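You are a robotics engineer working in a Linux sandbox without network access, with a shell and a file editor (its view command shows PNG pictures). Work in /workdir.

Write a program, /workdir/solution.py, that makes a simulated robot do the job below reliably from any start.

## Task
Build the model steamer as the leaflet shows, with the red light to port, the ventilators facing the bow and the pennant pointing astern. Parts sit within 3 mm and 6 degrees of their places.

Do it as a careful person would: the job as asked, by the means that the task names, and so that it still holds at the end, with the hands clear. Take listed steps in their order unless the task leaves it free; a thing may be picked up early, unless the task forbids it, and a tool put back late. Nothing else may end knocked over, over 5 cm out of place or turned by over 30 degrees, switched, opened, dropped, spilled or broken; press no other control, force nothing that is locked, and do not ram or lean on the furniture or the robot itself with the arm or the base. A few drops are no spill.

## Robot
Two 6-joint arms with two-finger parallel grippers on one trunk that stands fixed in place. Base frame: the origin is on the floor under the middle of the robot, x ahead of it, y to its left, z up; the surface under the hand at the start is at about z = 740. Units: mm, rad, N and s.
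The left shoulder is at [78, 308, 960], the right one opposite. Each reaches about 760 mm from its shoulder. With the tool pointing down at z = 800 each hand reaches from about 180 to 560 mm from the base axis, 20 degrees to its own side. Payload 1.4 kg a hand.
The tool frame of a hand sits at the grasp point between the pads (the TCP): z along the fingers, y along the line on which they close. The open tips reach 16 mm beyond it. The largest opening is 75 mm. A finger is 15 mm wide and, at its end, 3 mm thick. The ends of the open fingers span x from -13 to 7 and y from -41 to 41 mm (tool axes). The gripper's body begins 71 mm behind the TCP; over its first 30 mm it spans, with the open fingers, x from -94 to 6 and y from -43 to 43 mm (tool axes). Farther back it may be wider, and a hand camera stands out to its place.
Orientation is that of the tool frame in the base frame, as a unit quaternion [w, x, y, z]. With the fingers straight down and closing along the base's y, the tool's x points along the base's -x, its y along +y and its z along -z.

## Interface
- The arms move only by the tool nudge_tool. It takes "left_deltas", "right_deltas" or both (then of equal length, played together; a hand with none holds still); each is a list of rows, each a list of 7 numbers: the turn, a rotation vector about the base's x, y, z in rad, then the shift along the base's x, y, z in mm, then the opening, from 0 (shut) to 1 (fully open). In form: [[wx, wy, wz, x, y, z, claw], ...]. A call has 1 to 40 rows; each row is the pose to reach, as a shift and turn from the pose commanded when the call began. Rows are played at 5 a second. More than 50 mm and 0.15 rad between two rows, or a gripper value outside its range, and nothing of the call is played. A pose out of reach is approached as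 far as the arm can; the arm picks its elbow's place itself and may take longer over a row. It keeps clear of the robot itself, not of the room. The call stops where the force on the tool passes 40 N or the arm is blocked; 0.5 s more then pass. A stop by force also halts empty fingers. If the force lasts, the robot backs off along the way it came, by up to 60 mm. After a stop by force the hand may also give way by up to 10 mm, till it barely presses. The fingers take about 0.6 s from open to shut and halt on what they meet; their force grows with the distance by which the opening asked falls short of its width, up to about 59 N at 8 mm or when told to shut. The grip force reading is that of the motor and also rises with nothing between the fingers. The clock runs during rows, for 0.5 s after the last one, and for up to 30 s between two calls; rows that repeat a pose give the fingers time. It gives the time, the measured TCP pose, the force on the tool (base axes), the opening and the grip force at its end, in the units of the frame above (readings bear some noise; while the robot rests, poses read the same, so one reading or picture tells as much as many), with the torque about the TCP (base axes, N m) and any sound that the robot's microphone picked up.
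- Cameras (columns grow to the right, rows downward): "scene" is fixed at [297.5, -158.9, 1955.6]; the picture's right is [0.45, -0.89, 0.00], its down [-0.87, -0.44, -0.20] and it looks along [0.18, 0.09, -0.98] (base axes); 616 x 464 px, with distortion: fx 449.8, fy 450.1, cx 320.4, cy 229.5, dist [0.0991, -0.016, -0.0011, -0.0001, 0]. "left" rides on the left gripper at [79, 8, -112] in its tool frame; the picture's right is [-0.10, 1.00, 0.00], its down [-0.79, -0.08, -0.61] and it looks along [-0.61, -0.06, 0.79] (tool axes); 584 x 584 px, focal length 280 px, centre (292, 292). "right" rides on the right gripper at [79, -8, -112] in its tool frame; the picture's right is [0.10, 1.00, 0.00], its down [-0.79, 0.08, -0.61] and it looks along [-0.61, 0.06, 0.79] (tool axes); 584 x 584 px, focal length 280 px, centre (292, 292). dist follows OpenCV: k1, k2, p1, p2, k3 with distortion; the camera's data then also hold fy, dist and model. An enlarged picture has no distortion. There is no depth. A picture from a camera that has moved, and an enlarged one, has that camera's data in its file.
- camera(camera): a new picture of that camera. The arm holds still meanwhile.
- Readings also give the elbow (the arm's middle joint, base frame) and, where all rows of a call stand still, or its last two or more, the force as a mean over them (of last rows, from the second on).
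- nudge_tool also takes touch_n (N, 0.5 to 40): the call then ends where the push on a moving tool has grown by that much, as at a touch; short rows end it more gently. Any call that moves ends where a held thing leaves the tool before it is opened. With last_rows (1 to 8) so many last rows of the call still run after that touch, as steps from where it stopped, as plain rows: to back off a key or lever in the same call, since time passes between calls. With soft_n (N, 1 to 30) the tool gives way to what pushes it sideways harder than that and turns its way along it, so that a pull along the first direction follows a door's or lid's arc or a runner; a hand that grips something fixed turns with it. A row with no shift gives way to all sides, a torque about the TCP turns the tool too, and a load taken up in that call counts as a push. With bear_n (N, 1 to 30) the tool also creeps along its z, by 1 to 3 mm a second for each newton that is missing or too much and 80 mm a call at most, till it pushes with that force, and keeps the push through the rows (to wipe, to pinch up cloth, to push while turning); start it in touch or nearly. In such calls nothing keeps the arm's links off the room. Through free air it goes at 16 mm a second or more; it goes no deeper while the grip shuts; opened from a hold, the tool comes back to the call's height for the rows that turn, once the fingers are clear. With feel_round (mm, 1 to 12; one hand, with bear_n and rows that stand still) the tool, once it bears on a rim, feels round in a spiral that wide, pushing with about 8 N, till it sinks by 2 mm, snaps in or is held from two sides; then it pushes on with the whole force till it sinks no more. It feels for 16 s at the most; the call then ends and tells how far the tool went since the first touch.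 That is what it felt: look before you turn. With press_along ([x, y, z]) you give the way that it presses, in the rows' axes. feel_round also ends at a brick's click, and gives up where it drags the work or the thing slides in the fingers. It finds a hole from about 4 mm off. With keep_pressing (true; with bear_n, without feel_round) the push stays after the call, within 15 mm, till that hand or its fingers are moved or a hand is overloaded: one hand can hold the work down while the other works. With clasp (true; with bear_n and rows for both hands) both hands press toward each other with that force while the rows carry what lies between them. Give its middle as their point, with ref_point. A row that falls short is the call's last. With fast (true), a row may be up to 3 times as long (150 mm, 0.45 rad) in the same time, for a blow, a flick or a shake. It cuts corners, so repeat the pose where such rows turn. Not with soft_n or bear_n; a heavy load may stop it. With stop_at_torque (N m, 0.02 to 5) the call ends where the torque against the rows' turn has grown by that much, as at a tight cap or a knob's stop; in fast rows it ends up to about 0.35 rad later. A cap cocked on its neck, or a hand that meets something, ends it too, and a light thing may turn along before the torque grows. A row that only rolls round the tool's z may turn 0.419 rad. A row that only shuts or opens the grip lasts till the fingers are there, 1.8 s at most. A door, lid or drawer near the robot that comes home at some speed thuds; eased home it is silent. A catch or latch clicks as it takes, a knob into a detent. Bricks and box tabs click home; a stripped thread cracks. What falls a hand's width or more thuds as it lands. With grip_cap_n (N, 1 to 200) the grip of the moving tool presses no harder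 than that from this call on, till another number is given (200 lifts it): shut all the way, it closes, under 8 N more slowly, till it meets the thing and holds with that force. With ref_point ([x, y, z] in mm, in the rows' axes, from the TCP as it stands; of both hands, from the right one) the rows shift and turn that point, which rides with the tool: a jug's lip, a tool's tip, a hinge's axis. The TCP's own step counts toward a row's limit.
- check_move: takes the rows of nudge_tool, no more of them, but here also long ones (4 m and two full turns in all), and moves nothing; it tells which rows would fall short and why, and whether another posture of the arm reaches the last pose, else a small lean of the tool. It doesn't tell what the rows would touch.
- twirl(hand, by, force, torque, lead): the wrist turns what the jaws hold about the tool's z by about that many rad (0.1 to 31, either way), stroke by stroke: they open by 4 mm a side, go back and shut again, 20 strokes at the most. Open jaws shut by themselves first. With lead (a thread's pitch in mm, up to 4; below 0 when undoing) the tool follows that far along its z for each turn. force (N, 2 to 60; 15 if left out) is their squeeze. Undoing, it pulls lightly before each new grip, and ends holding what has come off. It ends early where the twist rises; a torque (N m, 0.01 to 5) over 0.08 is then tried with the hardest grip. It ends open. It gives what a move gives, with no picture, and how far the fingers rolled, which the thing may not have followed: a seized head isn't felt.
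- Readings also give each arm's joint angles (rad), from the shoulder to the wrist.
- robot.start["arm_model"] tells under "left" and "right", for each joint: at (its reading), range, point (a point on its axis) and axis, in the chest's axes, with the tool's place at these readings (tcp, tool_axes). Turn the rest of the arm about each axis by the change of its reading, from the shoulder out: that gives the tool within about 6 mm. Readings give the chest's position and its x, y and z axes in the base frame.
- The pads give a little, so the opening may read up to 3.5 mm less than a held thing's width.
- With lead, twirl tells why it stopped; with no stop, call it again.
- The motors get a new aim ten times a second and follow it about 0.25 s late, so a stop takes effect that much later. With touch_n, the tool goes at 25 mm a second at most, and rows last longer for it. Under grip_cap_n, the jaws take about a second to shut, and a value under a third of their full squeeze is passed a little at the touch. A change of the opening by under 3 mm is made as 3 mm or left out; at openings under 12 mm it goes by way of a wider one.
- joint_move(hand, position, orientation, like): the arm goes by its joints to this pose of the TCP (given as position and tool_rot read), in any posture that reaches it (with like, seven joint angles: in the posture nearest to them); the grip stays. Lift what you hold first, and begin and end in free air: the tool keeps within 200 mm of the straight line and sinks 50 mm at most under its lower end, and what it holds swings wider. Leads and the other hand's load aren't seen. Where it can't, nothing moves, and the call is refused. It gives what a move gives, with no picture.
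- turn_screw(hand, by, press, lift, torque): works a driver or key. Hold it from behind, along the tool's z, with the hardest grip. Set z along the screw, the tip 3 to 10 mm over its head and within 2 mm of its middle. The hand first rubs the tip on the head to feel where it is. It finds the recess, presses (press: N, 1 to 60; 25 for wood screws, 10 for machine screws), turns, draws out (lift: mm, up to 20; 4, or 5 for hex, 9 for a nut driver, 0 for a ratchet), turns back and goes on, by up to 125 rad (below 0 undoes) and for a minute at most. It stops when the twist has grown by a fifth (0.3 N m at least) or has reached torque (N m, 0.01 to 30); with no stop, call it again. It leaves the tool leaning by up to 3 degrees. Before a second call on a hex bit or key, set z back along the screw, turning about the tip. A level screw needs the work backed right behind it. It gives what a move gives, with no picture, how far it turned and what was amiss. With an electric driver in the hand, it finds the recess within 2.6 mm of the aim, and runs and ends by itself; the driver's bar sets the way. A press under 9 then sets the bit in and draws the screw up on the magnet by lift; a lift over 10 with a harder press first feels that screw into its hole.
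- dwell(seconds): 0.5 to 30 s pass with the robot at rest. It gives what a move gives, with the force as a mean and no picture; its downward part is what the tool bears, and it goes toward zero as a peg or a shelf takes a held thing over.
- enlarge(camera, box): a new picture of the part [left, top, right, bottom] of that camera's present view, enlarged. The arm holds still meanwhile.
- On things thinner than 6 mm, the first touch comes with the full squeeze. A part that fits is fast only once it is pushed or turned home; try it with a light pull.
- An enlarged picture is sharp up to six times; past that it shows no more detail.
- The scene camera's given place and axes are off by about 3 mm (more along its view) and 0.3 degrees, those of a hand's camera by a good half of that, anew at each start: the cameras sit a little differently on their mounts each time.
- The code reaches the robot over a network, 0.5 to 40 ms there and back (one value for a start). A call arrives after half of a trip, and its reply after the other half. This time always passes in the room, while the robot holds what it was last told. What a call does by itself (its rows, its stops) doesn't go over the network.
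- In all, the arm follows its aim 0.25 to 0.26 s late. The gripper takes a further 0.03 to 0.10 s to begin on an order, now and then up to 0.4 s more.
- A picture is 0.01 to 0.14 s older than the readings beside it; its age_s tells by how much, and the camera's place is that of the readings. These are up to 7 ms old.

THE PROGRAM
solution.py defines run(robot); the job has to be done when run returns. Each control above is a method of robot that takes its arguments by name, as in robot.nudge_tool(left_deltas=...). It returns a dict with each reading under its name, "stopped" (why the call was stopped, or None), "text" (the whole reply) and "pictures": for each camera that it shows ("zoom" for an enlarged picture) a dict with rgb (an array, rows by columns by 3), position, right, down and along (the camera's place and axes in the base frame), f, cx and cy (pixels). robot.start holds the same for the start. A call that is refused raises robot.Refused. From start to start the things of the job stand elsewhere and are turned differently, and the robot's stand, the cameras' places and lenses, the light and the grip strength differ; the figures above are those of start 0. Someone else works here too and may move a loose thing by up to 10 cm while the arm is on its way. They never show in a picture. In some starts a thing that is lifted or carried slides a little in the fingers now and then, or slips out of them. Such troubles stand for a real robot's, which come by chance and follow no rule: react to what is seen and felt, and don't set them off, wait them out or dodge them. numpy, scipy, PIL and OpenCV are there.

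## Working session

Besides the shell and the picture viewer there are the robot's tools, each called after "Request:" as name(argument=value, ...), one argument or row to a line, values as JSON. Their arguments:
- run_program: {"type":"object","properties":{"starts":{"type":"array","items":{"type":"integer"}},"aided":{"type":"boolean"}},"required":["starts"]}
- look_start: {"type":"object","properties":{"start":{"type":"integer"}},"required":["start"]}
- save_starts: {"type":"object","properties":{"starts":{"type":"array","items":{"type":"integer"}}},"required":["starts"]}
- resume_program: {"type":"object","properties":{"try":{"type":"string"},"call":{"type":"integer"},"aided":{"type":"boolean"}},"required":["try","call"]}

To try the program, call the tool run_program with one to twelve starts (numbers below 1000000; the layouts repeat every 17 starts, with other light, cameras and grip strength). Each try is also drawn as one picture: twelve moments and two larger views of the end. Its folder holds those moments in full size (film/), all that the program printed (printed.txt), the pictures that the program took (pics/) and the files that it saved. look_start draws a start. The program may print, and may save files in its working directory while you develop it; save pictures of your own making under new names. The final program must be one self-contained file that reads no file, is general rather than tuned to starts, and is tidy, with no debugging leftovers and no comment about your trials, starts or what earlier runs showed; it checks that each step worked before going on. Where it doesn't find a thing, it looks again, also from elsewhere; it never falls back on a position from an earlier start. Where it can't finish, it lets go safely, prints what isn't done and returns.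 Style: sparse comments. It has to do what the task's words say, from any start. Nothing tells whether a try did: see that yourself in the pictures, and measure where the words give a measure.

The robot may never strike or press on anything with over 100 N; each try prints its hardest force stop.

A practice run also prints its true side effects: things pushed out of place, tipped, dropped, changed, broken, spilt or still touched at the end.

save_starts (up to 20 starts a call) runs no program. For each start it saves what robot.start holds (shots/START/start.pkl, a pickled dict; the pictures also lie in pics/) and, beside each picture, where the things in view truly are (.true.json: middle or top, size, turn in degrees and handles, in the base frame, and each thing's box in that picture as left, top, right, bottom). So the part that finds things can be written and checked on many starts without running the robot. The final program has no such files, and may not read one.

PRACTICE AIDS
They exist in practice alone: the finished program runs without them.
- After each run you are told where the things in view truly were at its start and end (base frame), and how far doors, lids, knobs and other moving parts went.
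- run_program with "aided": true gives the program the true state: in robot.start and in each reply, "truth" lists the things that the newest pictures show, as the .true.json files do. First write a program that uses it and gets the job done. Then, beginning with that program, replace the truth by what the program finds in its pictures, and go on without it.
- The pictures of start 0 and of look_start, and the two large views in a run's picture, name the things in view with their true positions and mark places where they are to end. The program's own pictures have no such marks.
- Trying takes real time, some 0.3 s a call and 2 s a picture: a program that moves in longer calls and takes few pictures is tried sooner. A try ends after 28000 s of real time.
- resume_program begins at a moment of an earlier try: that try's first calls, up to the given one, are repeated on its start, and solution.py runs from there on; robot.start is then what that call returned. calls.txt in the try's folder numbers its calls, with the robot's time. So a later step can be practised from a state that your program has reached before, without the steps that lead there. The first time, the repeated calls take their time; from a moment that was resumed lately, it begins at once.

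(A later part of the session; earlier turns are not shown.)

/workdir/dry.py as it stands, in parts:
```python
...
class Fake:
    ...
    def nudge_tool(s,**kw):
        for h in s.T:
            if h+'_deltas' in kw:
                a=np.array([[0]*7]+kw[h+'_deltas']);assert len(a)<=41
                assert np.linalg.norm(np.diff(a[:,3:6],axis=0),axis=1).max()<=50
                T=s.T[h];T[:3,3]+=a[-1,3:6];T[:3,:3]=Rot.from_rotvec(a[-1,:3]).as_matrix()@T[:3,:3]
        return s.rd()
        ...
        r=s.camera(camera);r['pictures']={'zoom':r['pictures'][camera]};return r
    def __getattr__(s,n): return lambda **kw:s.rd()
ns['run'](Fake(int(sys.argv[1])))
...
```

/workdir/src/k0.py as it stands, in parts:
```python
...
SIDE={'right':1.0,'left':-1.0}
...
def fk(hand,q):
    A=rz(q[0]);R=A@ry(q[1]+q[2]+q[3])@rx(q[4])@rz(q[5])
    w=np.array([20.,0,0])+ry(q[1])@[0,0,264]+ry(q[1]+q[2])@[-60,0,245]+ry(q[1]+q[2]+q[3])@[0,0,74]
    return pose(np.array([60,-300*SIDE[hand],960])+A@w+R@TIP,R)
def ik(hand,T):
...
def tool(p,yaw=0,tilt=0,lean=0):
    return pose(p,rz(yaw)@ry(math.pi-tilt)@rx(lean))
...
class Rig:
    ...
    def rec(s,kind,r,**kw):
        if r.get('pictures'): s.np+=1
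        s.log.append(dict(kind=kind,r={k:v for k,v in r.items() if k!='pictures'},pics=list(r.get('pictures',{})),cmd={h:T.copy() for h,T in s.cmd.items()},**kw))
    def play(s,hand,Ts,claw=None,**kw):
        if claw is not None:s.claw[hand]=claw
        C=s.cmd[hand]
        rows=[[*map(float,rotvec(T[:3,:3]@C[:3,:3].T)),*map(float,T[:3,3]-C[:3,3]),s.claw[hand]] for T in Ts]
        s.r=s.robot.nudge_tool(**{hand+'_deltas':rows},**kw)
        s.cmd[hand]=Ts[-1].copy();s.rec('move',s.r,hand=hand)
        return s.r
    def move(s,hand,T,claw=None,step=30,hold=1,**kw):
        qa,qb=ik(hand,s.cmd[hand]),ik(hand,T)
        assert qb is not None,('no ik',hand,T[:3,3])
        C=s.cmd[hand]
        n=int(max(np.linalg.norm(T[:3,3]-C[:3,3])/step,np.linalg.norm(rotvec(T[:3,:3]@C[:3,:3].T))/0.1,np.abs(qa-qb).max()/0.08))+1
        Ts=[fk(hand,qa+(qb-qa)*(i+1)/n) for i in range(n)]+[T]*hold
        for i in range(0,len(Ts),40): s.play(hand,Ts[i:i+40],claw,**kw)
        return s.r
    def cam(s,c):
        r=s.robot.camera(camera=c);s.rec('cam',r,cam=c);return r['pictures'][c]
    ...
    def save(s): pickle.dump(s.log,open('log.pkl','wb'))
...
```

```bash
cd /workdir
python3 - <<'E'
import pickle
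L=pickle.load(open('runs/006_start0/log.pkl','rb'))
for e in L[:3]+L[12:15]: print(e['kind'],e['r'])
s=pickle.load(open('shots/0/start.pkl','rb'));print(s.keys());print(s['text'])
E
head -20 runs/006_start0/calls.txt | cut -c1-300; cat runs/006_start0/printed.txt | tail
```

```text
move {'stopped': None, 'text': "t: 3.0\nleft_position: [179.9, 561.0, 1029.1]\nleft_tool_rot: [0.104, -0.492, 0.862, 0.063]\nleft_ft_force: [1.6, 2.2, 0.9]\nleft_torque: [-0.01, 0.08, -0.05]\nleft_grip_width: 75.0\nleft_grasp_force: 0.0\nleft_joint angles: [-1.134, 0.016, 0.0, 1.599, 1.283, 1.553, -0.096]\nleft_elbow: [69.9, 322.1, 1224.1]\nright_position: [284.8, -166.7, 1013.2]\nright_tool_rot: [-0.011, -0.001, 1.0, 0.002]\nright_ft_force: [-0.8, -0.5, -0.5]\nright_torque: [0.02, -0.03, 0.02]\nright_grip_width: 75.0\nright_grasp_force: 0.0\nright_joint angles: [0.456, 0.131, 0.0, 1.559, 1.471, 1.559, 0.452]\nright_elbow: [109.1, -275.9, 1222.1]\nleft joints allow a turn about the tool's z of: [2.094, -2.269]\nchest position: [0.0, 0.0, 960.1]\nchest axes: [[1.0, 0.0, 0.0], [0.0, 1.0, 0.0], [0.0, 0.0, 1.0]]", 't': 3.0, 'left_position': [179.9, 561.0, 1029.1], 'left_tool_rot': [0.104, -0.492, 0.862, 0.063], 'left_ft_force': [1.6, 2.2, 0.9], 'left_torque': [-0.01, 0.08, -0.05], 'left_grip_width': 75.0, 'left_grasp_force': 0.0, 'left_joint angles': [-1.134, 0.016, 0.0, 1.599, 1.283, 1.553, -0.096], 'left_elbow': [69.9, 322.1, 1224.1], 'right_position': [284.8, -166.7, 1013.2], 'right_tool_rot': [-0.011, -0.001, 1.0, 0.002], 'right_ft_force': [-0.8, -0.5, -0.5], 'right_torque': [0.02, -0.03, 0.02], 'right_grip_width': 75.0, 'right_grasp_force': 0.0, 'right_joint angles': [0.456, 0.131, 0.0, 1.559, 1.471, 1.559, 0.452], 'right_elbow': [109.1, -275.9, 1222.1], "left joints allow a turn about the tool's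 z of": [2.094, -2.269], 'chest position': [0.0, 0.0, 960.1], 'chest axes': [[1.0, 0.0, 0.0], [0.0, 1.0, 0.0], [0.0, 0.0, 1.0]], 'truth': [{'name': 'long saloon', 'centre': [384.0, 247.0, 764.0], 'size': [150.0, 56.0, 28.0], 'yaw': 47.0, 'tilt': 0, 'foot_top_z': [750.0, 778.0]}, {'name': 'boat deck', 'centre': [440.0, -360.0, 768.0], 'size': [170.0, 98.0, 36.0], 'yaw': -90.0, 'tilt': 0, 'foot_top_z': [750.0, 786.0], 'handles': [[440.0, -330.0, 763.0]]}, {'name': 'wheelhouse', 'centre': [539.0, 388.0, 759.0], 'size': [30.0, 44.0, 38.0], 'yaw': 3.0, 'tilt': 0, 'foot_top_z': [740.0, 778.0]}, {'name': 'stern cabin', 'centre': [466.0, 117.0, 761.0], 'size': [28.0, 44.0, 22.0], 'yaw': 74.0, 'tilt': 0, 'foot_top_z': [750.0, 772.0]}, {'name': 'funnel', 'centre': [626.0, 358.0, 774.0], 'size': [26.0, 26.0, 68.0], 'yaw': -105.0, 'tilt': 0, 'foot_top_z': [740.0, 808.0]}, {'name': 'brass binnacle', 'centre': [561.0, 220.0, 760.0], 'size': [15.0, 15.0, 20.0], 'yaw': 176.0, 'tilt': 0, 'foot_top_z': [750.0, 770.0]}, {'name': 'capstan', 'centre': [641.0, 214.0, 759.0], 'size': [22.0, 21.0, 19.0], 'yaw': 83.0, 'tilt': 0, 'foot_top_z': [750.0, 769.0]}, {'name': 'red side light', 'centre': [640.0, -380.0, 759.0], 'size': [13.0, 13.0, 19.0], 'yaw': -72.0, 'tilt': 0, 'foot_top_z': [750.0, 769.0]}, {'name': 'cowl ventilator', 'centre': [534.0, -374.0, 772.0], 'size': [15.0, 18.0, 44.0], 'yaw': -53.0, 'tilt': 0, 'foot_top_z': [750.0, 794.0]}, {'name': 'lifeboat', 'centre': [396.0, 19.0, 761.0], 'size': [66.0, 20.0, 22.0], 'yaw': -101.0, 'tilt': 0, 'foot_top_z': [750.0, 772.0]}, {'name': 'hatch cover', 'centre': [353.0, 111.0, 758.0], 'size': [34.0, 46.0, 16.0], 'yaw': 10.0, 'tilt': 0, 'foot_top_z': [750.0, 766.0]}, {'name': 'green side light', 'centre': [545.0, -484.0, 749.0], 'size': [13.0, 13.0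, 19.0], 'yaw': 107.0, 'tilt': 0, 'foot_top_z': [740.0, 759.0]}, {'name': 'cowl ventilator', 'centre': [531.0, -442.0, 772.0], 'size': [15.0, 18.0, 44.0], 'yaw': 147.0, 'tilt': 0, 'foot_top_z': [750.0, 794.0]}, {'name': 'lifeboat', 'centre': [408.0, -158.0, 761.0], 'size': [66.0, 20.0, 22.0], 'yaw': -180.0, 'tilt': 0, 'foot_top_z': [750.0, 772.0]}, {'name': 'hatch cover', 'centre': [368.0, -57.0, 758.0], 'size': [34.0, 46.0, 16.0], 'yaw': -83.0, 'tilt': 0, 'foot_top_z': [750.0, 766.0]}, {'name': 'foremast', 'centre': [340.0, -310.0, 826.0], 'size': [14.0, 14.0, 153.0], 'yaw': -90.0, 'tilt': 0, 'foot_top_z': [750.0, 903.0]}]}
move {'stopped': None, 'text': "t: 7.7\nleft_position: [179.8, 560.9, 1029.1]\nleft_tool_rot: [0.104, -0.492, 0.862, 0.063]\nleft_ft_force: [0.6, 1.6, 1.5]\nleft_torque: [-0.01, 0.07, -0.05]\nleft_grip_width: 75.0\nleft_grasp_force: 0.0\nleft_joint angles: [-1.136, 0.016, 0.0, 1.6, 1.283, 1.553, -0.096]\nleft_elbow: [69.9, 322.1, 1224.1]\nright_position: [177.7, -556.6, 1027.2]\nright_tool_rot: [0.1, 0.496, 0.86, -0.062]\nright_ft_force: [1.5, -0.1, 0.1]\nright_torque: [0.02, 0.02, -0.08]\nright_grip_width: 75.0\nright_grasp_force: 0.1\nright_joint angles: [-1.136, 0.003, 0.0, 1.618, 1.283, 1.555, -0.087]\nright_elbow: [69.1, -319.0, 1224.0]\nright joints allow a turn about the tool's z of: [2.269, -2.094]\nchest position: [0.0, 0.0, 960.1]\nchest axes: [[1.0, 0.0, 0.0], [0.0, 1.0, 0.0], [0.0, 0.0, 1.0]]", 't': 7.7, 'left_position': [179.8, 560.9, 1029.1], 'left_tool_rot': [0.104, -0.492, 0.862, 0.063], 'left_ft_force': [0.6, 1.6, 1.5], 'left_torque': [-0.01, 0.07, -0.05], 'left_grip_width': 75.0, 'left_grasp_force': 0.0, 'left_joint angles': [-1.136, 0.016, 0.0, 1.6, 1.283, 1.553, -0.096], 'left_elbow': [69.9, 322.1, 1224.1], 'right_position': [177.7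, -556.6, 1027.2], 'right_tool_rot': [0.1, 0.496, 0.86, -0.062], 'right_ft_force': [1.5, -0.1, 0.1], 'right_torque': [0.02, 0.02, -0.08], 'right_grip_width': 75.0, 'right_grasp_force': 0.1, 'right_joint angles': [-1.136, 0.003, 0.0, 1.618, 1.283, 1.555, -0.087], 'right_elbow': [69.1, -319.0, 1224.0], "right joints allow a turn about the tool's z of": [2.269, -2.094], 'chest position': [0.0, 0.0, 960.1], 'chest axes': [[1.0, 0.0, 0.0], [0.0, 1.0, 0.0], [0.0, 0.0, 1.0]], 'truth': [{'name': 'long saloon', 'centre': [384.0, 247.0, 764.0], 'size': [150.0, 56.0, 28.0], 'yaw': 47.0, 'tilt': 0, 'foot_top_z': [750.0, 778.0]}, {'name': 'boat deck', 'centre': [440.0, -360.0, 768.0], 'size': [170.0, 98.0, 36.0], 'yaw': -90.0, 'tilt': 0, 'foot_top_z': [750.0, 786.0], 'handles': [[440.0, -330.0, 763.0]]}, {'name': 'wheelhouse', 'centre': [539.0, 388.0, 759.0], 'size': [30.0, 44.0, 38.0], 'yaw': 3.0, 'tilt': 0, 'foot_top_z': [740.0, 778.0]}, {'name': 'stern cabin', 'centre': [466.0, 117.0, 761.0], 'size': [28.0, 44.0, 22.0], 'yaw': 74.0, 'tilt': 0, 'foot_top_z': [750.0, 772.0]}, {'name': 'funnel', 'centre': [626.0, 358.0, 774.0], 'size': [26.0, 26.0, 68.0], 'yaw': -105.0, 'tilt': 0, 'foot_top_z': [740.0, 808.0]}, {'name': 'brass binnacle', 'centre': [561.0, 220.0, 760.0], 'size': [15.0, 15.0, 20.0], 'yaw': 176.0, 'tilt': 0, 'foot_top_z': [750.0, 770.0]}, {'name': 'capstan', 'centre': [641.0, 214.0, 759.0], 'size': [22.0, 21.0, 19.0], 'yaw': 83.0, 'tilt': 0, 'foot_top_z': [750.0, 769.0]}, {'name': 'red side light', 'centre': [640.0, -380.0, 759.0], 'size': [13.0, 13.0, 19.0], 'yaw': -72.0, 'tilt': 0, 'foot_top_z': [750.0, 769.0]}, {'name': 'cowl ventilator', 'centre': [534.0, -374.0, 772.0], 'size': [15.0, 18.0, 44.0], 'yaw': -53.0, 'tilt': 0, 'foot_top_z': [750.0, 794.0]}, {'name': 'lifeboat',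 'centre': [396.0, 19.0, 761.0], 'size': [66.0, 20.0, 22.0], 'yaw': -101.0, 'tilt': 0, 'foot_top_z': [750.0, 772.0]}, {'name': 'hatch cover', 'centre': [353.0, 111.0, 758.0], 'size': [34.0, 46.0, 16.0], 'yaw': 10.0, 'tilt': 0, 'foot_top_z': [750.0, 766.0]}, {'name': 'green side light', 'centre': [545.0, -484.0, 749.0], 'size': [13.0, 13.0, 19.0], 'yaw': 107.0, 'tilt': 0, 'foot_top_z': [740.0, 759.0]}, {'name': 'cowl ventilator', 'centre': [531.0, -442.0, 772.0], 'size': [15.0, 18.0, 44.0], 'yaw': 147.0, 'tilt': 0, 'foot_top_z': [750.0, 794.0]}, {'name': 'lifeboat', 'centre': [408.0, -158.0, 761.0], 'size': [66.0, 20.0, 22.0], 'yaw': -180.0, 'tilt': 0, 'foot_top_z': [750.0, 772.0]}, {'name': 'hatch cover', 'centre': [368.0, -57.0, 758.0], 'size': [34.0, 46.0, 16.0], 'yaw': -83.0, 'tilt': 0, 'foot_top_z': [750.0, 766.0]}, {'name': 'foremast', 'centre': [340.0, -310.0, 826.0], 'size': [14.0, 14.0, 153.0], 'yaw': -90.0, 'tilt': 0, 'foot_top_z': [750.0, 903.0]}]}
cam {'stopped': None, 'text': 'taken', 'taken': '', 'truth': [{'name': 'long saloon', 'centre': [384.0, 247.0, 764.0], 'size': [150.0, 56.0, 28.0], 'yaw': 47.0, 'tilt': 0, 'foot_top_z': [750.0, 778.0]}, {'name': 'boat deck', 'centre': [440.0, -360.0, 768.0], 'size': [170.0, 98.0, 36.0], 'yaw': -90.0, 'tilt': 0, 'foot_top_z': [750.0, 786.0], 'handles': [[440.0, -330.0, 763.0]]}, {'name': 'wheelhouse', 'centre': [539.0, 388.0, 759.0], 'size': [30.0, 44.0, 38.0], 'yaw': 3.0, 'tilt': 0, 'foot_top_z': [740.0, 778.0]}, {'name': 'stern cabin', 'centre': [466.0, 117.0, 761.0], 'size': [28.0, 44.0, 22.0], 'yaw': 74.0, 'tilt': 0, 'foot_top_z': [750.0, 772.0]}, {'name': 'funnel', 'centre': [626.0, 358.0, 774.0], 'size': [26.0, 26.0, 68.0], 'yaw': -105.0, 'tilt': 0, 'foot_top_z': [740.0, 808.0]}, {'name': 'brass binnacle', 'centre':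 [561.0, 220.0, 760.0], 'size': [15.0, 15.0, 20.0], 'yaw': 176.0, 'tilt': 0, 'foot_top_z': [750.0, 770.0]}, {'name': 'capstan', 'centre': [641.0, 214.0, 759.0], 'size': [22.0, 21.0, 19.0], 'yaw': 83.0, 'tilt': 0, 'foot_top_z': [750.0, 769.0]}, {'name': 'red side light', 'centre': [640.0, -380.0, 759.0], 'size': [13.0, 13.0, 19.0], 'yaw': -72.0, 'tilt': 0, 'foot_top_z': [750.0, 769.0]}, {'name': 'cowl ventilator', 'centre': [534.0, -374.0, 772.0], 'size': [15.0, 18.0, 44.0], 'yaw': -53.0, 'tilt': 0, 'foot_top_z': [750.0, 794.0]}, {'name': 'lifeboat', 'centre': [396.0, 19.0, 761.0], 'size': [66.0, 20.0, 22.0], 'yaw': -101.0, 'tilt': 0, 'foot_top_z': [750.0, 772.0]}, {'name': 'hatch cover', 'centre': [353.0, 111.0, 758.0], 'size': [34.0, 46.0, 16.0], 'yaw': 10.0, 'tilt': 0, 'foot_top_z': [750.0, 766.0]}, {'name': 'green side light', 'centre': [545.0, -484.0, 749.0], 'size': [13.0, 13.0, 19.0], 'yaw': 107.0, 'tilt': 0, 'foot_top_z': [740.0, 759.0]}, {'name': 'cowl ventilator', 'centre': [531.0, -442.0, 772.0], 'size': [15.0, 18.0, 44.0], 'yaw': 147.0, 'tilt': 0, 'foot_top_z': [750.0, 794.0]}, {'name': 'lifeboat', 'centre': [408.0, -158.0, 761.0], 'size': [66.0, 20.0, 22.0], 'yaw': -180.0, 'tilt': 0, 'foot_top_z': [750.0, 772.0]}, {'name': 'hatch cover', 'centre': [368.0, -57.0, 758.0], 'size': [34.0, 46.0, 16.0], 'yaw': -83.0, 'tilt': 0, 'foot_top_z': [750.0, 766.0]}, {'name': 'foremast', 'centre': [340.0, -310.0, 826.0], 'size': [14.0, 14.0, 153.0], 'yaw': -90.0, 'tilt': 0, 'foot_top_z': [750.0, 903.0]}]}
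move {'stopped': None, 'text': "t: 20.2\nleft_position: [340.0, 80.3, 962.4]\nleft_tool_rot: [0.001, 0.002, 1.0, -0.007]\nleft_ft_force: [-3.1, 2.8, -2.0]\nleft_torque: [-0.04, -0.05, -0.05]\nleft_grip_width: 75.0\nleft_grasp_force: 0.0\nleft_joint angles: [0.592, 0.459, 0.0, 1.328, 1.346, 1.56, 0.588]\nleft_elbow: [173.9, 223.9, 1197.0]\nright_position: [349.7, -83.0, 1011.7]\nright_tool_rot: [0.242, -0.662, 0.669, 0.238]\nright_ft_force: [-0.8, -1.2, 1.0]\nright_torque: [-0.02, 0.04, -0.04]\nright_grip_width: 75.0\nright_grasp_force: 0.1\nright_joint angles: [0.464, 0.094, 0.0, 1.662, 1.023, 0.969, -0.981]\nright_elbow: [100.1, -279.8, 1223.1]\nright joints allow a turn about the tool's z of: [3.142, -1.047]\nchest position: [0.0, 0.0, 960.1]\nchest axes: [[1.0, 0.0, 0.0], [0.0, 1.0, 0.0], [0.0, 0.0, 1.0]]", 't': 20.2, 'left_position': [340.0, 80.3, 962.4], 'left_tool_rot': [0.001, 0.002, 1.0, -0.007], 'left_ft_force': [-3.1, 2.8, -2.0], 'left_torque': [-0.04, -0.05, -0.05], 'left_grip_width': 75.0, 'left_grasp_force': 0.0, 'left_joint angles': [0.592, 0.459, 0.0, 1.328, 1.346, 1.56, 0.588], 'left_elbow': [173.9, 223.9, 1197.0], 'right_position': [349.7, -83.0, 1011.7], 'right_tool_rot': [0.242, -0.662, 0.669, 0.238], 'right_ft_force': [-0.8, -1.2, 1.0], 'right_torque': [-0.02, 0.04, -0.04], 'right_grip_width': 75.0, 'right_grasp_force': 0.1, 'right_joint angles': [0.464, 0.094, 0.0, 1.662, 1.023, 0.969, -0.981], 'right_elbow': [100.1, -279.8, 1223.1], "right joints allow a turn about the tool's z of": [3.142, -1.047], 'chest position': [0.0, 0.0, 960.1], 'chest axes': [[1.0, 0.0, 0.0], [0.0, 1.0, 0.0], [0.0, 0.0, 1.0]], 'truth': [{'name': 'long saloon', 'centre': [384.0, 247.0, 764.0], 'size': [150.0, 56.0, 28.0], 'yaw': 47.0, 'tilt': 0, 'foot_top_z': [750.0, 778.0]},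 {'name': 'boat deck', 'centre': [440.0, -360.0, 768.0], 'size': [170.0, 98.0, 36.0], 'yaw': -90.0, 'tilt': 0, 'foot_top_z': [750.0, 786.0], 'handles': [[440.0, -330.0, 763.0]]}, {'name': 'wheelhouse', 'centre': [539.0, 388.0, 759.0], 'size': [30.0, 44.0, 38.0], 'yaw': 3.0, 'tilt': 0, 'foot_top_z': [740.0, 778.0]}, {'name': 'stern cabin', 'centre': [466.0, 117.0, 761.0], 'size': [28.0, 44.0, 22.0], 'yaw': 74.0, 'tilt': 0, 'foot_top_z': [750.0, 772.0]}, {'name': 'funnel', 'centre': [626.0, 358.0, 774.0], 'size': [26.0, 26.0, 68.0], 'yaw': -105.0, 'tilt': 0, 'foot_top_z': [740.0, 808.0]}, {'name': 'brass binnacle', 'centre': [561.0, 220.0, 760.0], 'size': [15.0, 15.0, 20.0], 'yaw': 176.0, 'tilt': 0, 'foot_top_z': [750.0, 770.0]}, {'name': 'capstan', 'centre': [641.0, 214.0, 759.0], 'size': [22.0, 21.0, 19.0], 'yaw': 83.0, 'tilt': 0, 'foot_top_z': [750.0, 769.0]}, {'name': 'red side light', 'centre': [640.0, -380.0, 759.0], 'size': [13.0, 13.0, 19.0], 'yaw': -72.0, 'tilt': 0, 'foot_top_z': [750.0, 769.0]}, {'name': 'cowl ventilator', 'centre': [534.0, -374.0, 772.0], 'size': [15.0, 18.0, 44.0], 'yaw': -53.0, 'tilt': 0, 'foot_top_z': [750.0, 794.0]}, {'name': 'lifeboat', 'centre': [396.0, 19.0, 761.0], 'size': [66.0, 20.0, 22.0], 'yaw': -101.0, 'tilt': 0, 'foot_top_z': [750.0, 772.0]}, {'name': 'hatch cover', 'centre': [353.0, 111.0, 758.0], 'size': [34.0, 46.0, 16.0], 'yaw': 10.0, 'tilt': 0, 'foot_top_z': [750.0, 766.0]}, {'name': 'green side light', 'centre': [545.0, -484.0, 749.0], 'size': [13.0, 13.0, 19.0], 'yaw': 107.0, 'tilt': 0, 'foot_top_z': [740.0, 759.0]}, {'name': 'cowl ventilator', 'centre': [531.0, -442.0, 772.0], 'size': [15.0, 18.0, 44.0], 'yaw': 147.0, 'tilt': 0, 'foot_top_z': [750.0, 794.0]}, {'name': 'lifeboat', 'centre': [408.0, -158.0, 761.0], 'size': [66.0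, 20.0, 22.0], 'yaw': -180.0, 'tilt': 0, 'foot_top_z': [750.0, 772.0]}, {'name': 'hatch cover', 'centre': [368.0, -57.0, 758.0], 'size': [34.0, 46.0, 16.0], 'yaw': -83.0, 'tilt': 0, 'foot_top_z': [750.0, 766.0]}, {'name': 'foremast', 'centre': [340.0, -310.0, 826.0], 'size': [14.0, 14.0, 153.0], 'yaw': -90.0, 'tilt': 0, 'foot_top_z': [750.0, 903.0]}]}
cam {'stopped': None, 'text': 'taken', 'taken': '', 'truth': [{'name': 'long saloon', 'centre': [384.0, 247.0, 764.0], 'size': [150.0, 56.0, 28.0], 'yaw': 47.0, 'tilt': 0, 'foot_top_z': [750.0, 778.0]}, {'name': 'boat deck', 'centre': [440.0, -360.0, 768.0], 'size': [170.0, 98.0, 36.0], 'yaw': -90.0, 'tilt': 0, 'foot_top_z': [750.0, 786.0], 'handles': [[440.0, -330.0, 763.0]]}, {'name': 'wheelhouse', 'centre': [539.0, 388.0, 759.0], 'size': [30.0, 44.0, 38.0], 'yaw': 3.0, 'tilt': 0, 'foot_top_z': [740.0, 778.0]}, {'name': 'stern cabin', 'centre': [466.0, 117.0, 761.0], 'size': [28.0, 44.0, 22.0], 'yaw': 74.0, 'tilt': 0, 'foot_top_z': [750.0, 772.0]}, {'name': 'funnel', 'centre': [626.0, 358.0, 774.0], 'size': [26.0, 26.0, 68.0], 'yaw': -105.0, 'tilt': 0, 'foot_top_z': [740.0, 808.0]}, {'name': 'brass binnacle', 'centre': [561.0, 220.0, 760.0], 'size': [15.0, 15.0, 20.0], 'yaw': 176.0, 'tilt': 0, 'foot_top_z': [750.0, 770.0]}, {'name': 'capstan', 'centre': [641.0, 214.0, 759.0], 'size': [22.0, 21.0, 19.0], 'yaw': 83.0, 'tilt': 0, 'foot_top_z': [750.0, 769.0]}, {'name': 'red side light', 'centre': [640.0, -380.0, 759.0], 'size': [13.0, 13.0, 19.0], 'yaw': -72.0, 'tilt': 0, 'foot_top_z': [750.0, 769.0]}, {'name': 'cowl ventilator', 'centre': [534.0, -374.0, 772.0], 'size': [15.0, 18.0, 44.0], 'yaw': -53.0, 'tilt': 0, 'foot_top_z': [750.0, 794.0]}, {'name': 'lifeboat', 'centre': [396.0, 19.0, 761.0], 'size': [66.0, 20.0, 22.0],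 'yaw': -101.0, 'tilt': 0, 'foot_top_z': [750.0, 772.0]}, {'name': 'hatch cover', 'centre': [353.0, 111.0, 758.0], 'size': [34.0, 46.0, 16.0], 'yaw': 10.0, 'tilt': 0, 'foot_top_z': [750.0, 766.0]}, {'name': 'green side light', 'centre': [545.0, -484.0, 749.0], 'size': [13.0, 13.0, 19.0], 'yaw': 107.0, 'tilt': 0, 'foot_top_z': [740.0, 759.0]}, {'name': 'cowl ventilator', 'centre': [531.0, -442.0, 772.0], 'size': [15.0, 18.0, 44.0], 'yaw': 147.0, 'tilt': 0, 'foot_top_z': [750.0, 794.0]}, {'name': 'lifeboat', 'centre': [408.0, -158.0, 761.0], 'size': [66.0, 20.0, 22.0], 'yaw': -180.0, 'tilt': 0, 'foot_top_z': [750.0, 772.0]}, {'name': 'hatch cover', 'centre': [368.0, -57.0, 758.0], 'size': [34.0, 46.0, 16.0], 'yaw': -83.0, 'tilt': 0, 'foot_top_z': [750.0, 766.0]}, {'name': 'foremast', 'centre': [340.0, -310.0, 826.0], 'size': [14.0, 14.0, 153.0], 'yaw': -90.0, 'tilt': 0, 'foot_top_z': [750.0, 903.0]}]}
zoom {'stopped': None, 'text': '2.39 times; it has an f, cx and cy of its own', '2.39 times; it has an f, cx and cy of its own': '', 'truth': [{'name': 'long saloon', 'centre': [384.0, 247.0, 764.0], 'size': [150.0, 56.0, 28.0], 'yaw': 47.0, 'tilt': 0, 'foot_top_z': [750.0, 778.0]}, {'name': 'boat deck', 'centre': [440.0, -360.0, 768.0], 'size': [170.0, 98.0, 36.0], 'yaw': -90.0, 'tilt': 0, 'foot_top_z': [750.0, 786.0], 'handles': [[440.0, -330.0, 763.0]]}, {'name': 'wheelhouse', 'centre': [539.0, 388.0, 759.0], 'size': [30.0, 44.0, 38.0], 'yaw': 3.0, 'tilt': 0, 'foot_top_z': [740.0, 778.0]}, {'name': 'stern cabin', 'centre': [466.0, 117.0, 761.0], 'size': [28.0, 44.0, 22.0], 'yaw': 74.0, 'tilt': 0, 'foot_top_z': [750.0, 772.0]}, {'name': 'funnel', 'centre': [626.0, 358.0, 774.0], 'size': [26.0, 26.0, 68.0], 'yaw': -105.0, 'tilt': 0, 'foot_top_z': [740.0, 808.0]}, {'name': 'brass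 binnacle', 'centre': [561.0, 220.0, 760.0], 'size': [15.0, 15.0, 20.0], 'yaw': 176.0, 'tilt': 0, 'foot_top_z': [750.0, 770.0]}, {'name': 'capstan', 'centre': [641.0, 214.0, 759.0], 'size': [22.0, 21.0, 19.0], 'yaw': 83.0, 'tilt': 0, 'foot_top_z': [750.0, 769.0]}, {'name': 'red side light', 'centre': [640.0, -380.0, 759.0], 'size': [13.0, 13.0, 19.0], 'yaw': -72.0, 'tilt': 0, 'foot_top_z': [750.0, 769.0]}, {'name': 'cowl ventilator', 'centre': [534.0, -374.0, 772.0], 'size': [15.0, 18.0, 44.0], 'yaw': -53.0, 'tilt': 0, 'foot_top_z': [750.0, 794.0]}, {'name': 'lifeboat', 'centre': [396.0, 19.0, 761.0], 'size': [66.0, 20.0, 22.0], 'yaw': -101.0, 'tilt': 0, 'foot_top_z': [750.0, 772.0]}, {'name': 'hatch cover', 'centre': [353.0, 111.0, 758.0], 'size': [34.0, 46.0, 16.0], 'yaw': 10.0, 'tilt': 0, 'foot_top_z': [750.0, 766.0]}, {'name': 'green side light', 'centre': [545.0, -484.0, 749.0], 'size': [13.0, 13.0, 19.0], 'yaw': 107.0, 'tilt': 0, 'foot_top_z': [740.0, 759.0]}, {'name': 'cowl ventilator', 'centre': [531.0, -442.0, 772.0], 'size': [15.0, 18.0, 44.0], 'yaw': 147.0, 'tilt': 0, 'foot_top_z': [750.0, 794.0]}, {'name': 'lifeboat', 'centre': [408.0, -158.0, 761.0], 'size': [66.0, 20.0, 22.0], 'yaw': -180.0, 'tilt': 0, 'foot_top_z': [750.0, 772.0]}, {'name': 'hatch cover', 'centre': [368.0, -57.0, 758.0], 'size': [34.0, 46.0, 16.0], 'yaw': -83.0, 'tilt': 0, 'foot_top_z': [750.0, 766.0]}, {'name': 'foremast', 'centre': [340.0, -310.0, 826.0], 'size': [14.0, 14.0, 153.0], 'yaw': -90.0, 'tilt': 0, 'foot_top_z': [750.0, 903.0]}]}
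dict_keys(['stopped', 'text', 't', 'left_position', 'left_tool_rot', 'left_ft_force', 'left_torque', 'left_grip_width', 'left_grasp_force', 'left_joint angles', 'left_elbow', 'right_position', 'right_tool_rot', 'right_ft_force', 'right_torque', 'right_grip_width', 'right_grasp_force', 'right_joint angles', 'right_elbow', 'chest position', 'chest axes', 'pictures', 'arm_model'])
t: 0.0
left_position: [289.9, 415.3, 1010.4]
left_tool_rot: [-0.007, -0.002, 1.0, 0.001]
left_ft_force: [0.0, -0.3, -0.1]
left_torque: [0.01, -0.01, -0.01]
left_grip_width: 75.0
left_grasp_force: 0.0
left_joint angles: [-0.394, 0.112, 0.0, 1.588, 1.454, 1.578, -0.391]
left_elbow: [106.0, 319.0, 1222.0]
right_position: [284.8, -166.6, 1013.2]
right_tool_rot: [-0.011, -0.002, 1.0, 0.001]
right_ft_force: [-0.4, -0.4, 0.4]
right_torque: [-0.01, 0.03, 0.03]
right_grip_width: 75.0
right_grasp_force: 0.1
right_joint angles: [0.456, 0.131, 0.0, 1.559, 1.471, 1.559, 0.452]
right_elbow: [109.1, -275.9, 1222.1]
chest position: [0.0, 0.0, 960.1]
chest axes: [[1.0, 0.0, 0.0], [0.0, 1.0, 0.0], [0.0, 0.0, 1.0]]
1 3.0 s nudge_tool
2 7.7 s nudge_tool
3 7.7 s camera
4 7.8 s enlarge
5 7.8 s enlarge
6 7.9 s enlarge
7 7.9 s enlarge
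8 8.0 s enlarge
9 8.0 s enlarge
10 8.1 s enlarge
11 8.1 s enlarge
12 14.1 s nudge_tool
13 20.2 s nudge_tool
14 20.2 s camera
15 20.3 s enlarge
16 20.3 s camera
17 20.4 s enlarge
18 20.4 s camera
19 20.5 s enlarge
20 22.6 s nudge_tool
[0. 0. 0.]
[343.   -38.2  814.71] [ 0.74  0.31  2.26 -0.04 -0.03 -0.04]
[378.7  -57.03 814.71] [ 0.55  0.42  2.08  0.18 -0.41 -0.66]
[ 392.63 -223.09  830.99] [ 0.1   0.31  2.1   0.53 -0.49 -1.15]
```

```bash
cd /workdir; cat > e4.py <<'E'
def jm(g,hand,T):
    x,y,z,w=Rot.from_matrix(T[:3,:3]).as_quat()
    g.r=g.robot.joint_move(hand=hand,position=[float(v) for v in T[:3,3]],orientation=[w,x,y,z]);g.cmd[hand]=T.copy();g.rec('jm',g.r,hand=hand)
def run(robot):
    g=Rig(robot);d=math.radians
    fm=[t for t in robot.start['truth'] if t['name']=='foremast'][0]['centre']
    o=np.array([fm[0]-340,fm[1]+310,0])
    for hand,T in (('right',tool([520,-150,950],d(10),d(35))),('left',tool([400,200,900],d(-10),d(15)))):
        jm(g,hand,T)
        q0=ik(hand,T)
        seq=list(np.arange(0,2.01,.2))+list(np.arange(1.8,-2.01,-.2))+list(np.arange(-1.8,0.01,.2))
        for s in seq:
            g.play(hand,[fk(hand,q0+d(s)*np.array([1,1,-1,1,1,1]))]*2);g.log[-1]['tag']='stair'
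        for i in range(3):
            g.r=robot.dwell(seconds=3);g.rec('dwell',g.r,hand=hand,tag='dwell')
        for s in (5,-5,5,-5,0):
            g.play(hand,[fk(hand,q0+d(s)*np.array([1,1,-1,1,1,1]))]*4) if abs(s)<1 else g.move(hand,fk(hand,q0+d(s)*np.array([1,1,-1,1,1,1])),hold=2)
            g.log[-1]['tag']='big'
        g.r=robot.dwell(seconds=3);g.rec('dwell',g.r,hand=hand,tag='dwell')
        g.move(hand,tool([300,-300*SIDE[hand],1000],0,d(10)))
    # press on the hull's deck with shut fingers
    hand='left';P=np.array([580,-10,835])+o
    g.move(hand,tool(P+[0,0,70],d(-25),d(40)),claw=0,hold=4);g.cam(hand)
    for z in range(40,-24,-3):
        g.play(hand,[tool(P+[0,0,z],d(-25),d(40))]*2) if z<40 else g.move(hand,tool(P+[0,0,z],d(-25),d(40)))
        g.log[-1]['tag']='press'
        if g.r['stopped']:print(g.r['stopped']);break
    g.cam(hand)
    g.move(hand,tool(P+[0,0,70],d(-25),d(40)));g.log[-1]['tag']='press'
    g.move(hand,tool(P+[0,0,-20],d(-25),d(40)),step=5,touch_n=6);g.log[-1]['tag']='press';print(g.r['text'])
    r=robot.nudge_tool(left_deltas=[[0,0,0,0,0,0,0]]*3);print(r['left_position'],r['left_ft_force'])
    r=robot.nudge_tool(left_deltas=[[0,0,0,0,0,10,0]]*3);print(r['left_position'],r['left_ft_force'])
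    r=robot.nudge_tool(left_deltas=[[0,0,0,0,0,30,0]]*3);print(r['left_position'],r['left_ft_force'])
    print(robot.check_move(left_deltas=[[0,0,0,400,0,30,0]])['text'])
    for e in g.log:e['r'].pop('truth',None)
    g.save()
E
cat src/k0.py e4.py > solution.py; sed -i 's/def __getattr__(s,n): return lambda \*\*kw:s.rd()/def __getattr__(s,n): return lambda **kw:s.rd()/' dry.py; python3 dry.py 0 2>&1| tail -3 | cut -c1-200
```

```text
chest position: [0.0, 0.0, 960.1]
chest axes: [[1.0, 0.0, 0.0], [0.0, 1.0, 0.0], [0.0, 0.0, 1.0]]
dry ok
```

Request:
run_program(
  starts=[0,4,8],
  aided=true,
)

```text
start 0: the program ran to its end; ended at 158 s after 135 calls; force stops 0; side effects: none; picture: runs/007_start0/film.png
truly, at the start (base frame, mm): long saloon middle [384.0, 247.0, 764.0], turned 47.0 degrees; boat deck middle [440.0, -360.0, 768.0], turned -90.0 degrees; wheelhouse middle [539.0, 388.0, 759.0], turned 3.0 degrees; stern cabin middle [466.0, 117.0, 761.0], turned 74.0 degrees; funnel middle [626.0, 358.0, 774.0], turned -105.0 degrees; brass binnacle middle [561.0, 220.0, 760.0], turned 176.0 degrees; capstan middle [641.0, 214.0, 759.0], turned 83.0 degrees; red side light middle [640.0, -380.0, 759.0], turned -72.0 degrees; cowl ventilator middle [534.0, -374.0, 772.0], turned -53.0 degrees; lifeboat middle [396.0, 19.0, 761.0], turned -101.0 degrees; hatch cover middle [353.0, 111.0, 758.0], turned 10.0 degrees; green side light middle [545.0, -484.0, 749.0], turned 107.0 degrees; cowl ventilator middle [531.0, -442.0, 772.0], turned 147.0 degrees; lifeboat middle [408.0, -158.0, 761.0], turned -180.0 degrees; hatch cover middle [368.0, -57.0, 758.0], turned -83.0 degrees; foremast middle [340.0, -310.0, 826.0], turned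 -90.0 degrees
truly, at the end (base frame, mm): long saloon middle [384.0, 247.0, 764.0], turned 47.0 degrees; boat deck middle [440.0, -360.0, 768.0], turned -90.0 degrees; wheelhouse middle [539.0, 388.0, 759.0], turned 3.0 degrees; stern cabin middle [466.0, 117.0, 761.0], turned 74.0 degrees; funnel middle [626.0, 358.0, 774.0], turned -105.0 degrees; brass binnacle middle [561.0, 220.0, 760.0], turned 176.0 degrees; capstan middle [641.0, 214.0, 759.0], turned 83.0 degrees; red side light middle [640.0, -380.0, 759.0], turned -72.0 degrees; cowl ventilator middle [534.0, -374.0, 772.0], turned -53.0 degrees; lifeboat middle [396.0, 19.0, 761.0], turned -101.0 degrees; hatch cover middle [353.0, 111.0, 758.0], turned 10.0 degrees; green side light middle [545.0, -484.0, 749.0], turned 107.0 degrees; cowl ventilator middle [531.0, -442.0, 772.0], turned 147.0 degrees; lifeboat middle [408.0, -158.0, 761.0], turned -180.0 degrees; hatch cover middle [368.0, -57.0, 758.0], turned -83.0 degrees; foremast middle [340.0, -310.0, 826.0], turned -90.0 degrees
t: 154.9
left_position: [581.3, -8.9, 890.0]
left_tool_rot: [0.333, 0.206, 0.917, -0.072]
left_ft_force: [-3.1, 2.6, -1.2]
left_torque: [0.0, -0.02, 0.04]
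left_grip_width: 0.0
left_grasp_force: 42.3
left_joint angles: [0.548, 0.948, 0.0, 0.908, 0.595, 1.642, 0.08]
left_elbow: [260.0, 178.0, 1114.0]
right_position: [301.3, -300.6, 1000.2]
right_tool_rot: [0.09, 0.0, 0.996, -0.004]
right_ft_force: [-0.2, 0.1, -0.3]
right_torque: [0.0, -0.07, 0.02]
right_grip_width: 75.0
right_grasp_force: 0.0
right_joint angles: [0.002, -0.112, 0.0, 1.834, 1.239, 1.58, 0.002]
right_elbow: [51.1, -299.9, 1221.9]
left joints allow a turn about the tool's z of: [2.094, -1.92]
chest position: [0.0, 0.0, 960.1]
chest axes: [[1.0, 0.0, 0.0], [0.0, 1.0, 0.0], [0.0, 0.0, 1.0]]
stopped in row 6 (left hand): the force on the tool changed by as much as was asked; the commanded pose now lies on the row's line, as far along as the tool got
[580.5, -8.6, 893.4] [-4.8, 2.7, -1.5]
[580.8, -9.5, 903.5] [-8.5, 5.4, -2.8]
[582.5, -10.1, 944.7] [-8.3, 5.3, -2.0]
left hand would fall short: row 1 (row 1: the arm is stretched; short by 384.0 mm and 0.0 rad; no clear posture reaches the last pose from here)

start 4: the program ran to its end; ended at 156 s after 135 calls; force stops 0; side effects: none; picture: runs/007_start4/film.png
truly, at the start (base frame, mm): long saloon middle [360.0, 305.0, 764.0], turned -90.0 degrees; boat deck middle [450.0, -322.0, 768.0], turned 91.0 degrees; wheelhouse middle [504.0, 503.0, 759.0], turned -85.0 degrees; stern cabin middle [440.0, 261.0, 761.0], turned -88.0 degrees; funnel middle [747.0, 427.0, 774.0], turned -156.0 degrees; brass binnacle middle [429.0, 301.0, 760.0], turned 106.0 degrees; capstan middle [560.0, 300.0, 759.0], turned 39.0 degrees; red side light middle [402.0, -150.0, 759.0], turned 20.0 degrees; cowl ventilator middle [562.0, -233.0, 772.0], turned -170.0 degrees; lifeboat middle [336.0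, 158.0, 761.0], turned -102.0 degrees; hatch cover middle [459.0, -59.0, 758.0], turned -71.0 degrees; green side light middle [549.0, -431.0, 749.0], turned -3.0 degrees; cowl ventilator middle [556.0, -338.0, 772.0], turned -31.0 degrees; lifeboat middle [391.0, 153.0, 761.0], turned 81.0 degrees; hatch cover middle [361.0, 20.0, 758.0], turned 128.0 degrees; foremast middle [340.0, -210.0, 826.0], turned -90.0 degrees
truly, at the end (base frame, mm): long saloon middle [360.0, 305.0, 764.0], turned -90.0 degrees; boat deck middle [450.0, -322.0, 768.0], turned 91.0 degrees; wheelhouse middle [504.0, 503.0, 759.0], turned -85.0 degrees; stern cabin middle [440.0, 261.0, 761.0], turned -88.0 degrees; funnel middle [747.0, 427.0, 774.0], turned -156.0 degrees; brass binnacle middle [429.0, 301.0, 760.0], turned 106.0 degrees; capstan middle [560.0, 300.0, 759.0], turned 39.0 degrees; red side light middle [402.0, -150.0, 759.0], turned 20.0 degrees; cowl ventilator middle [562.0, -233.0, 772.0], turned -170.0 degrees; lifeboat middle [336.0, 158.0, 761.0], turned -102.0 degrees; hatch cover middle [459.0, -59.0, 758.0], turned -71.0 degrees; green side light middle [549.0, -431.0, 749.0], turned -3.0 degrees; cowl ventilator middle [556.0, -338.0, 772.0], turned -31.0 degrees; lifeboat middle [391.0, 153.0, 761.0], turned 81.0 degrees; hatch cover middle [361.0, 20.0, 758.0], turned 128.0 degrees; foremast middle [340.0, -210.0, 826.0], turned -90.0 degrees
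t: 153.2
left_position: [588.8, 89.2, 852.1]
left_tool_rot: [0.35, 0.198, 0.913, -0.073]
left_ft_force: [0.1, 0.2, 0.4]
left_torque: [-0.03, -0.03, 0.01]
left_grip_width: 0.0
left_grasp_force: 42.4
left_joint angles: [0.374, 0.777, 0.0, 1.389, 0.244, 1.539, -0.042]
left_elbow: [250.9, 225.1, 1148.1]
right_position: [302.6, -300.4, 999.6]
right_tool_rot: [0.091, 0.003, 0.996, -0.004]
right_ft_force: [0.6, -0.3, -0.7]
right_torque: [0.02, 0.01, 0.02]
right_grip_width: 75.1
right_grasp_force: 0.1
right_joint angles: [0.003, -0.112, 0.0, 1.836, 1.232, 1.58, 0.007]
right_elbow: [50.9, -299.8, 1222.1]
left joints allow a turn about the tool's z of: [1.92, -2.094]
chest position: [-0.0, -0.0, 960.0]
chest axes: [[1.0, 0.0, 0.0], [0.0, 1.0, 0.0], [0.0, 0.0, 1.0]]
stopped in row 17 (left hand): the force on the tool changed by as much as was asked; the commanded pose now lies on the row's line, as far along as the tool got
[588.8, 89.1, 852.2] [-0.7, -0.5, -0.3]
[587.2, 90.0, 852.8] [-0.6, -0.2, -1.5]
[585.2, 90.6, 876.8] [1.4, -0.6, -1.9]
left hand would fall short: row 1 (row 1: the arm is stretched; short by 324.0 mm and 0.0 rad; no clear posture reaches the last pose from here)

start 8: the program ran to its end; ended at 155 s after 135 calls; force stops 0; side effects: none; picture: runs/007_start8/film.png
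truly, at the start (base frame, mm): long saloon middle [410.0, 305.0, 764.0], turned -90.0 degrees; boat deck middle [490.0, -260.0, 768.0], turned -90.0 degrees; wheelhouse middle [480.0, 398.0, 769.0], turned -167.0 degrees; stern cabin middle [495.0, 285.0, 761.0], turned -90.0 degrees; funnel middle [596.0, 463.0, 774.0], turned 28.0 degrees; brass binnacle middle [727.0, 329.0, 747.0], turned 164.0 degrees; capstan middle [541.0, 206.0, 759.0], turned 54.0 degrees; red side light middle [350.0, -185.0, 746.0], turned 91.0 degrees; cowl ventilator middle [618.0, -233.0, 772.0], turned -25.0 degrees; lifeboat middle [366.0, -49.0, 761.0], turned -26.0 degrees; hatch cover middle [393.0, -142.0, 758.0], turned 105.0 degrees; green side light middle [588.0, -443.0, 749.0], turned 101.0 degrees; cowl ventilator middle [581.0, -341.0, 772.0], turned 118.0 degrees; lifeboat middle [489.0, -120.0, 761.0], turned -114.0 degrees; hatch cover middle [401.0, 25.0, 758.0], turned -132.0 degrees; foremast middle [390.0, -210.0, 826.0], turned -90.0 degrees
truly, at the end (base frame, mm): long saloon middle [410.0, 305.0, 764.0], turned -90.0 degrees; boat deck middle [490.0, -260.0, 768.0], turned -90.0 degrees; wheelhouse middle [480.0, 398.0, 769.0], turned -167.0 degrees; stern cabin middle [495.0, 285.0, 761.0], turned -90.0 degrees; funnel middle [596.0, 463.0, 774.0], turned 28.0 degrees; brass binnacle middle [727.0, 329.0, 747.0], turned 164.0 degrees; red side light middle [350.0, -185.0, 746.0], turned 91.0 degrees; cowl ventilator middle [618.0, -233.0, 772.0], turned -25.0 degrees; lifeboat middle [366.0, -49.0, 761.0], turned -26.0 degrees; hatch cover middle [393.0, -142.0, 758.0], turned 105.0 degrees; green side light middle [588.0, -443.0, 749.0], turned 101.0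 degrees; cowl ventilator middle [581.0, -341.0, 772.0], turned 118.0 degrees; lifeboat middle [489.0, -120.0, 761.0], turned -114.0 degrees; hatch cover middle [401.0, 25.0, 758.0], turned -132.0 degrees; foremast middle [390.0, -210.0, 826.0], turned -90.0 degrees; mainmast middle [390.0, -260.0, 822.0], turned -90.0 degrees
t: 151.4
left_position: [628.4, 92.8, 886.9]
left_tool_rot: [0.323, 0.199, 0.923, -0.072]
left_ft_force: [-0.5, -0.5, -0.3]
left_torque: [-0.02, 0.04, -0.03]
left_grip_width: 0.0
left_grasp_force: 39.6
left_joint angles: [0.339, 0.969, 0.0, 0.871, 0.628, 1.513, -0.065]
left_elbow: [284.1, 221.0, 1108.9]
right_position: [302.7, -301.9, 998.7]
right_tool_rot: [0.088, 0.004, 0.996, -0.003]
right_ft_force: [-0.2, -0.4, -0.5]
right_torque: [-0.01, 0.01, -0.03]
right_grip_width: 75.0
right_grasp_force: 0.1
right_joint angles: [-0.005, -0.105, 0.0, 1.834, 1.236, 1.576, 0.003]
right_elbow: [52.1, -300.0, 1222.9]
left joints allow a turn about the tool's z of: [1.92, -2.094]
chest position: [0.1, 0.1, 960.0]
chest axes: [[1.0, 0.0, 0.0], [0.0, 1.0, 0.0], [0.0, 0.0, 1.0]]
stopped in row 2 (left hand): the force on the tool changed by as much as was asked; the commanded pose now lies on the row's line, as far along as the tool got
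[628.4, 92.8, 886.9] [0.2, 0.0, -0.6]
[627.3, 93.6, 890.0] [-2.2, 0.4, -2.2]
[632.9, 91.4, 937.2] [-1.4, 1.1, 1.4]
left hand would fall short: row 1 (row 1: the arm is stretched; short by 388.0 mm and 0.0 rad; no clear posture reaches the last pose from here)
```

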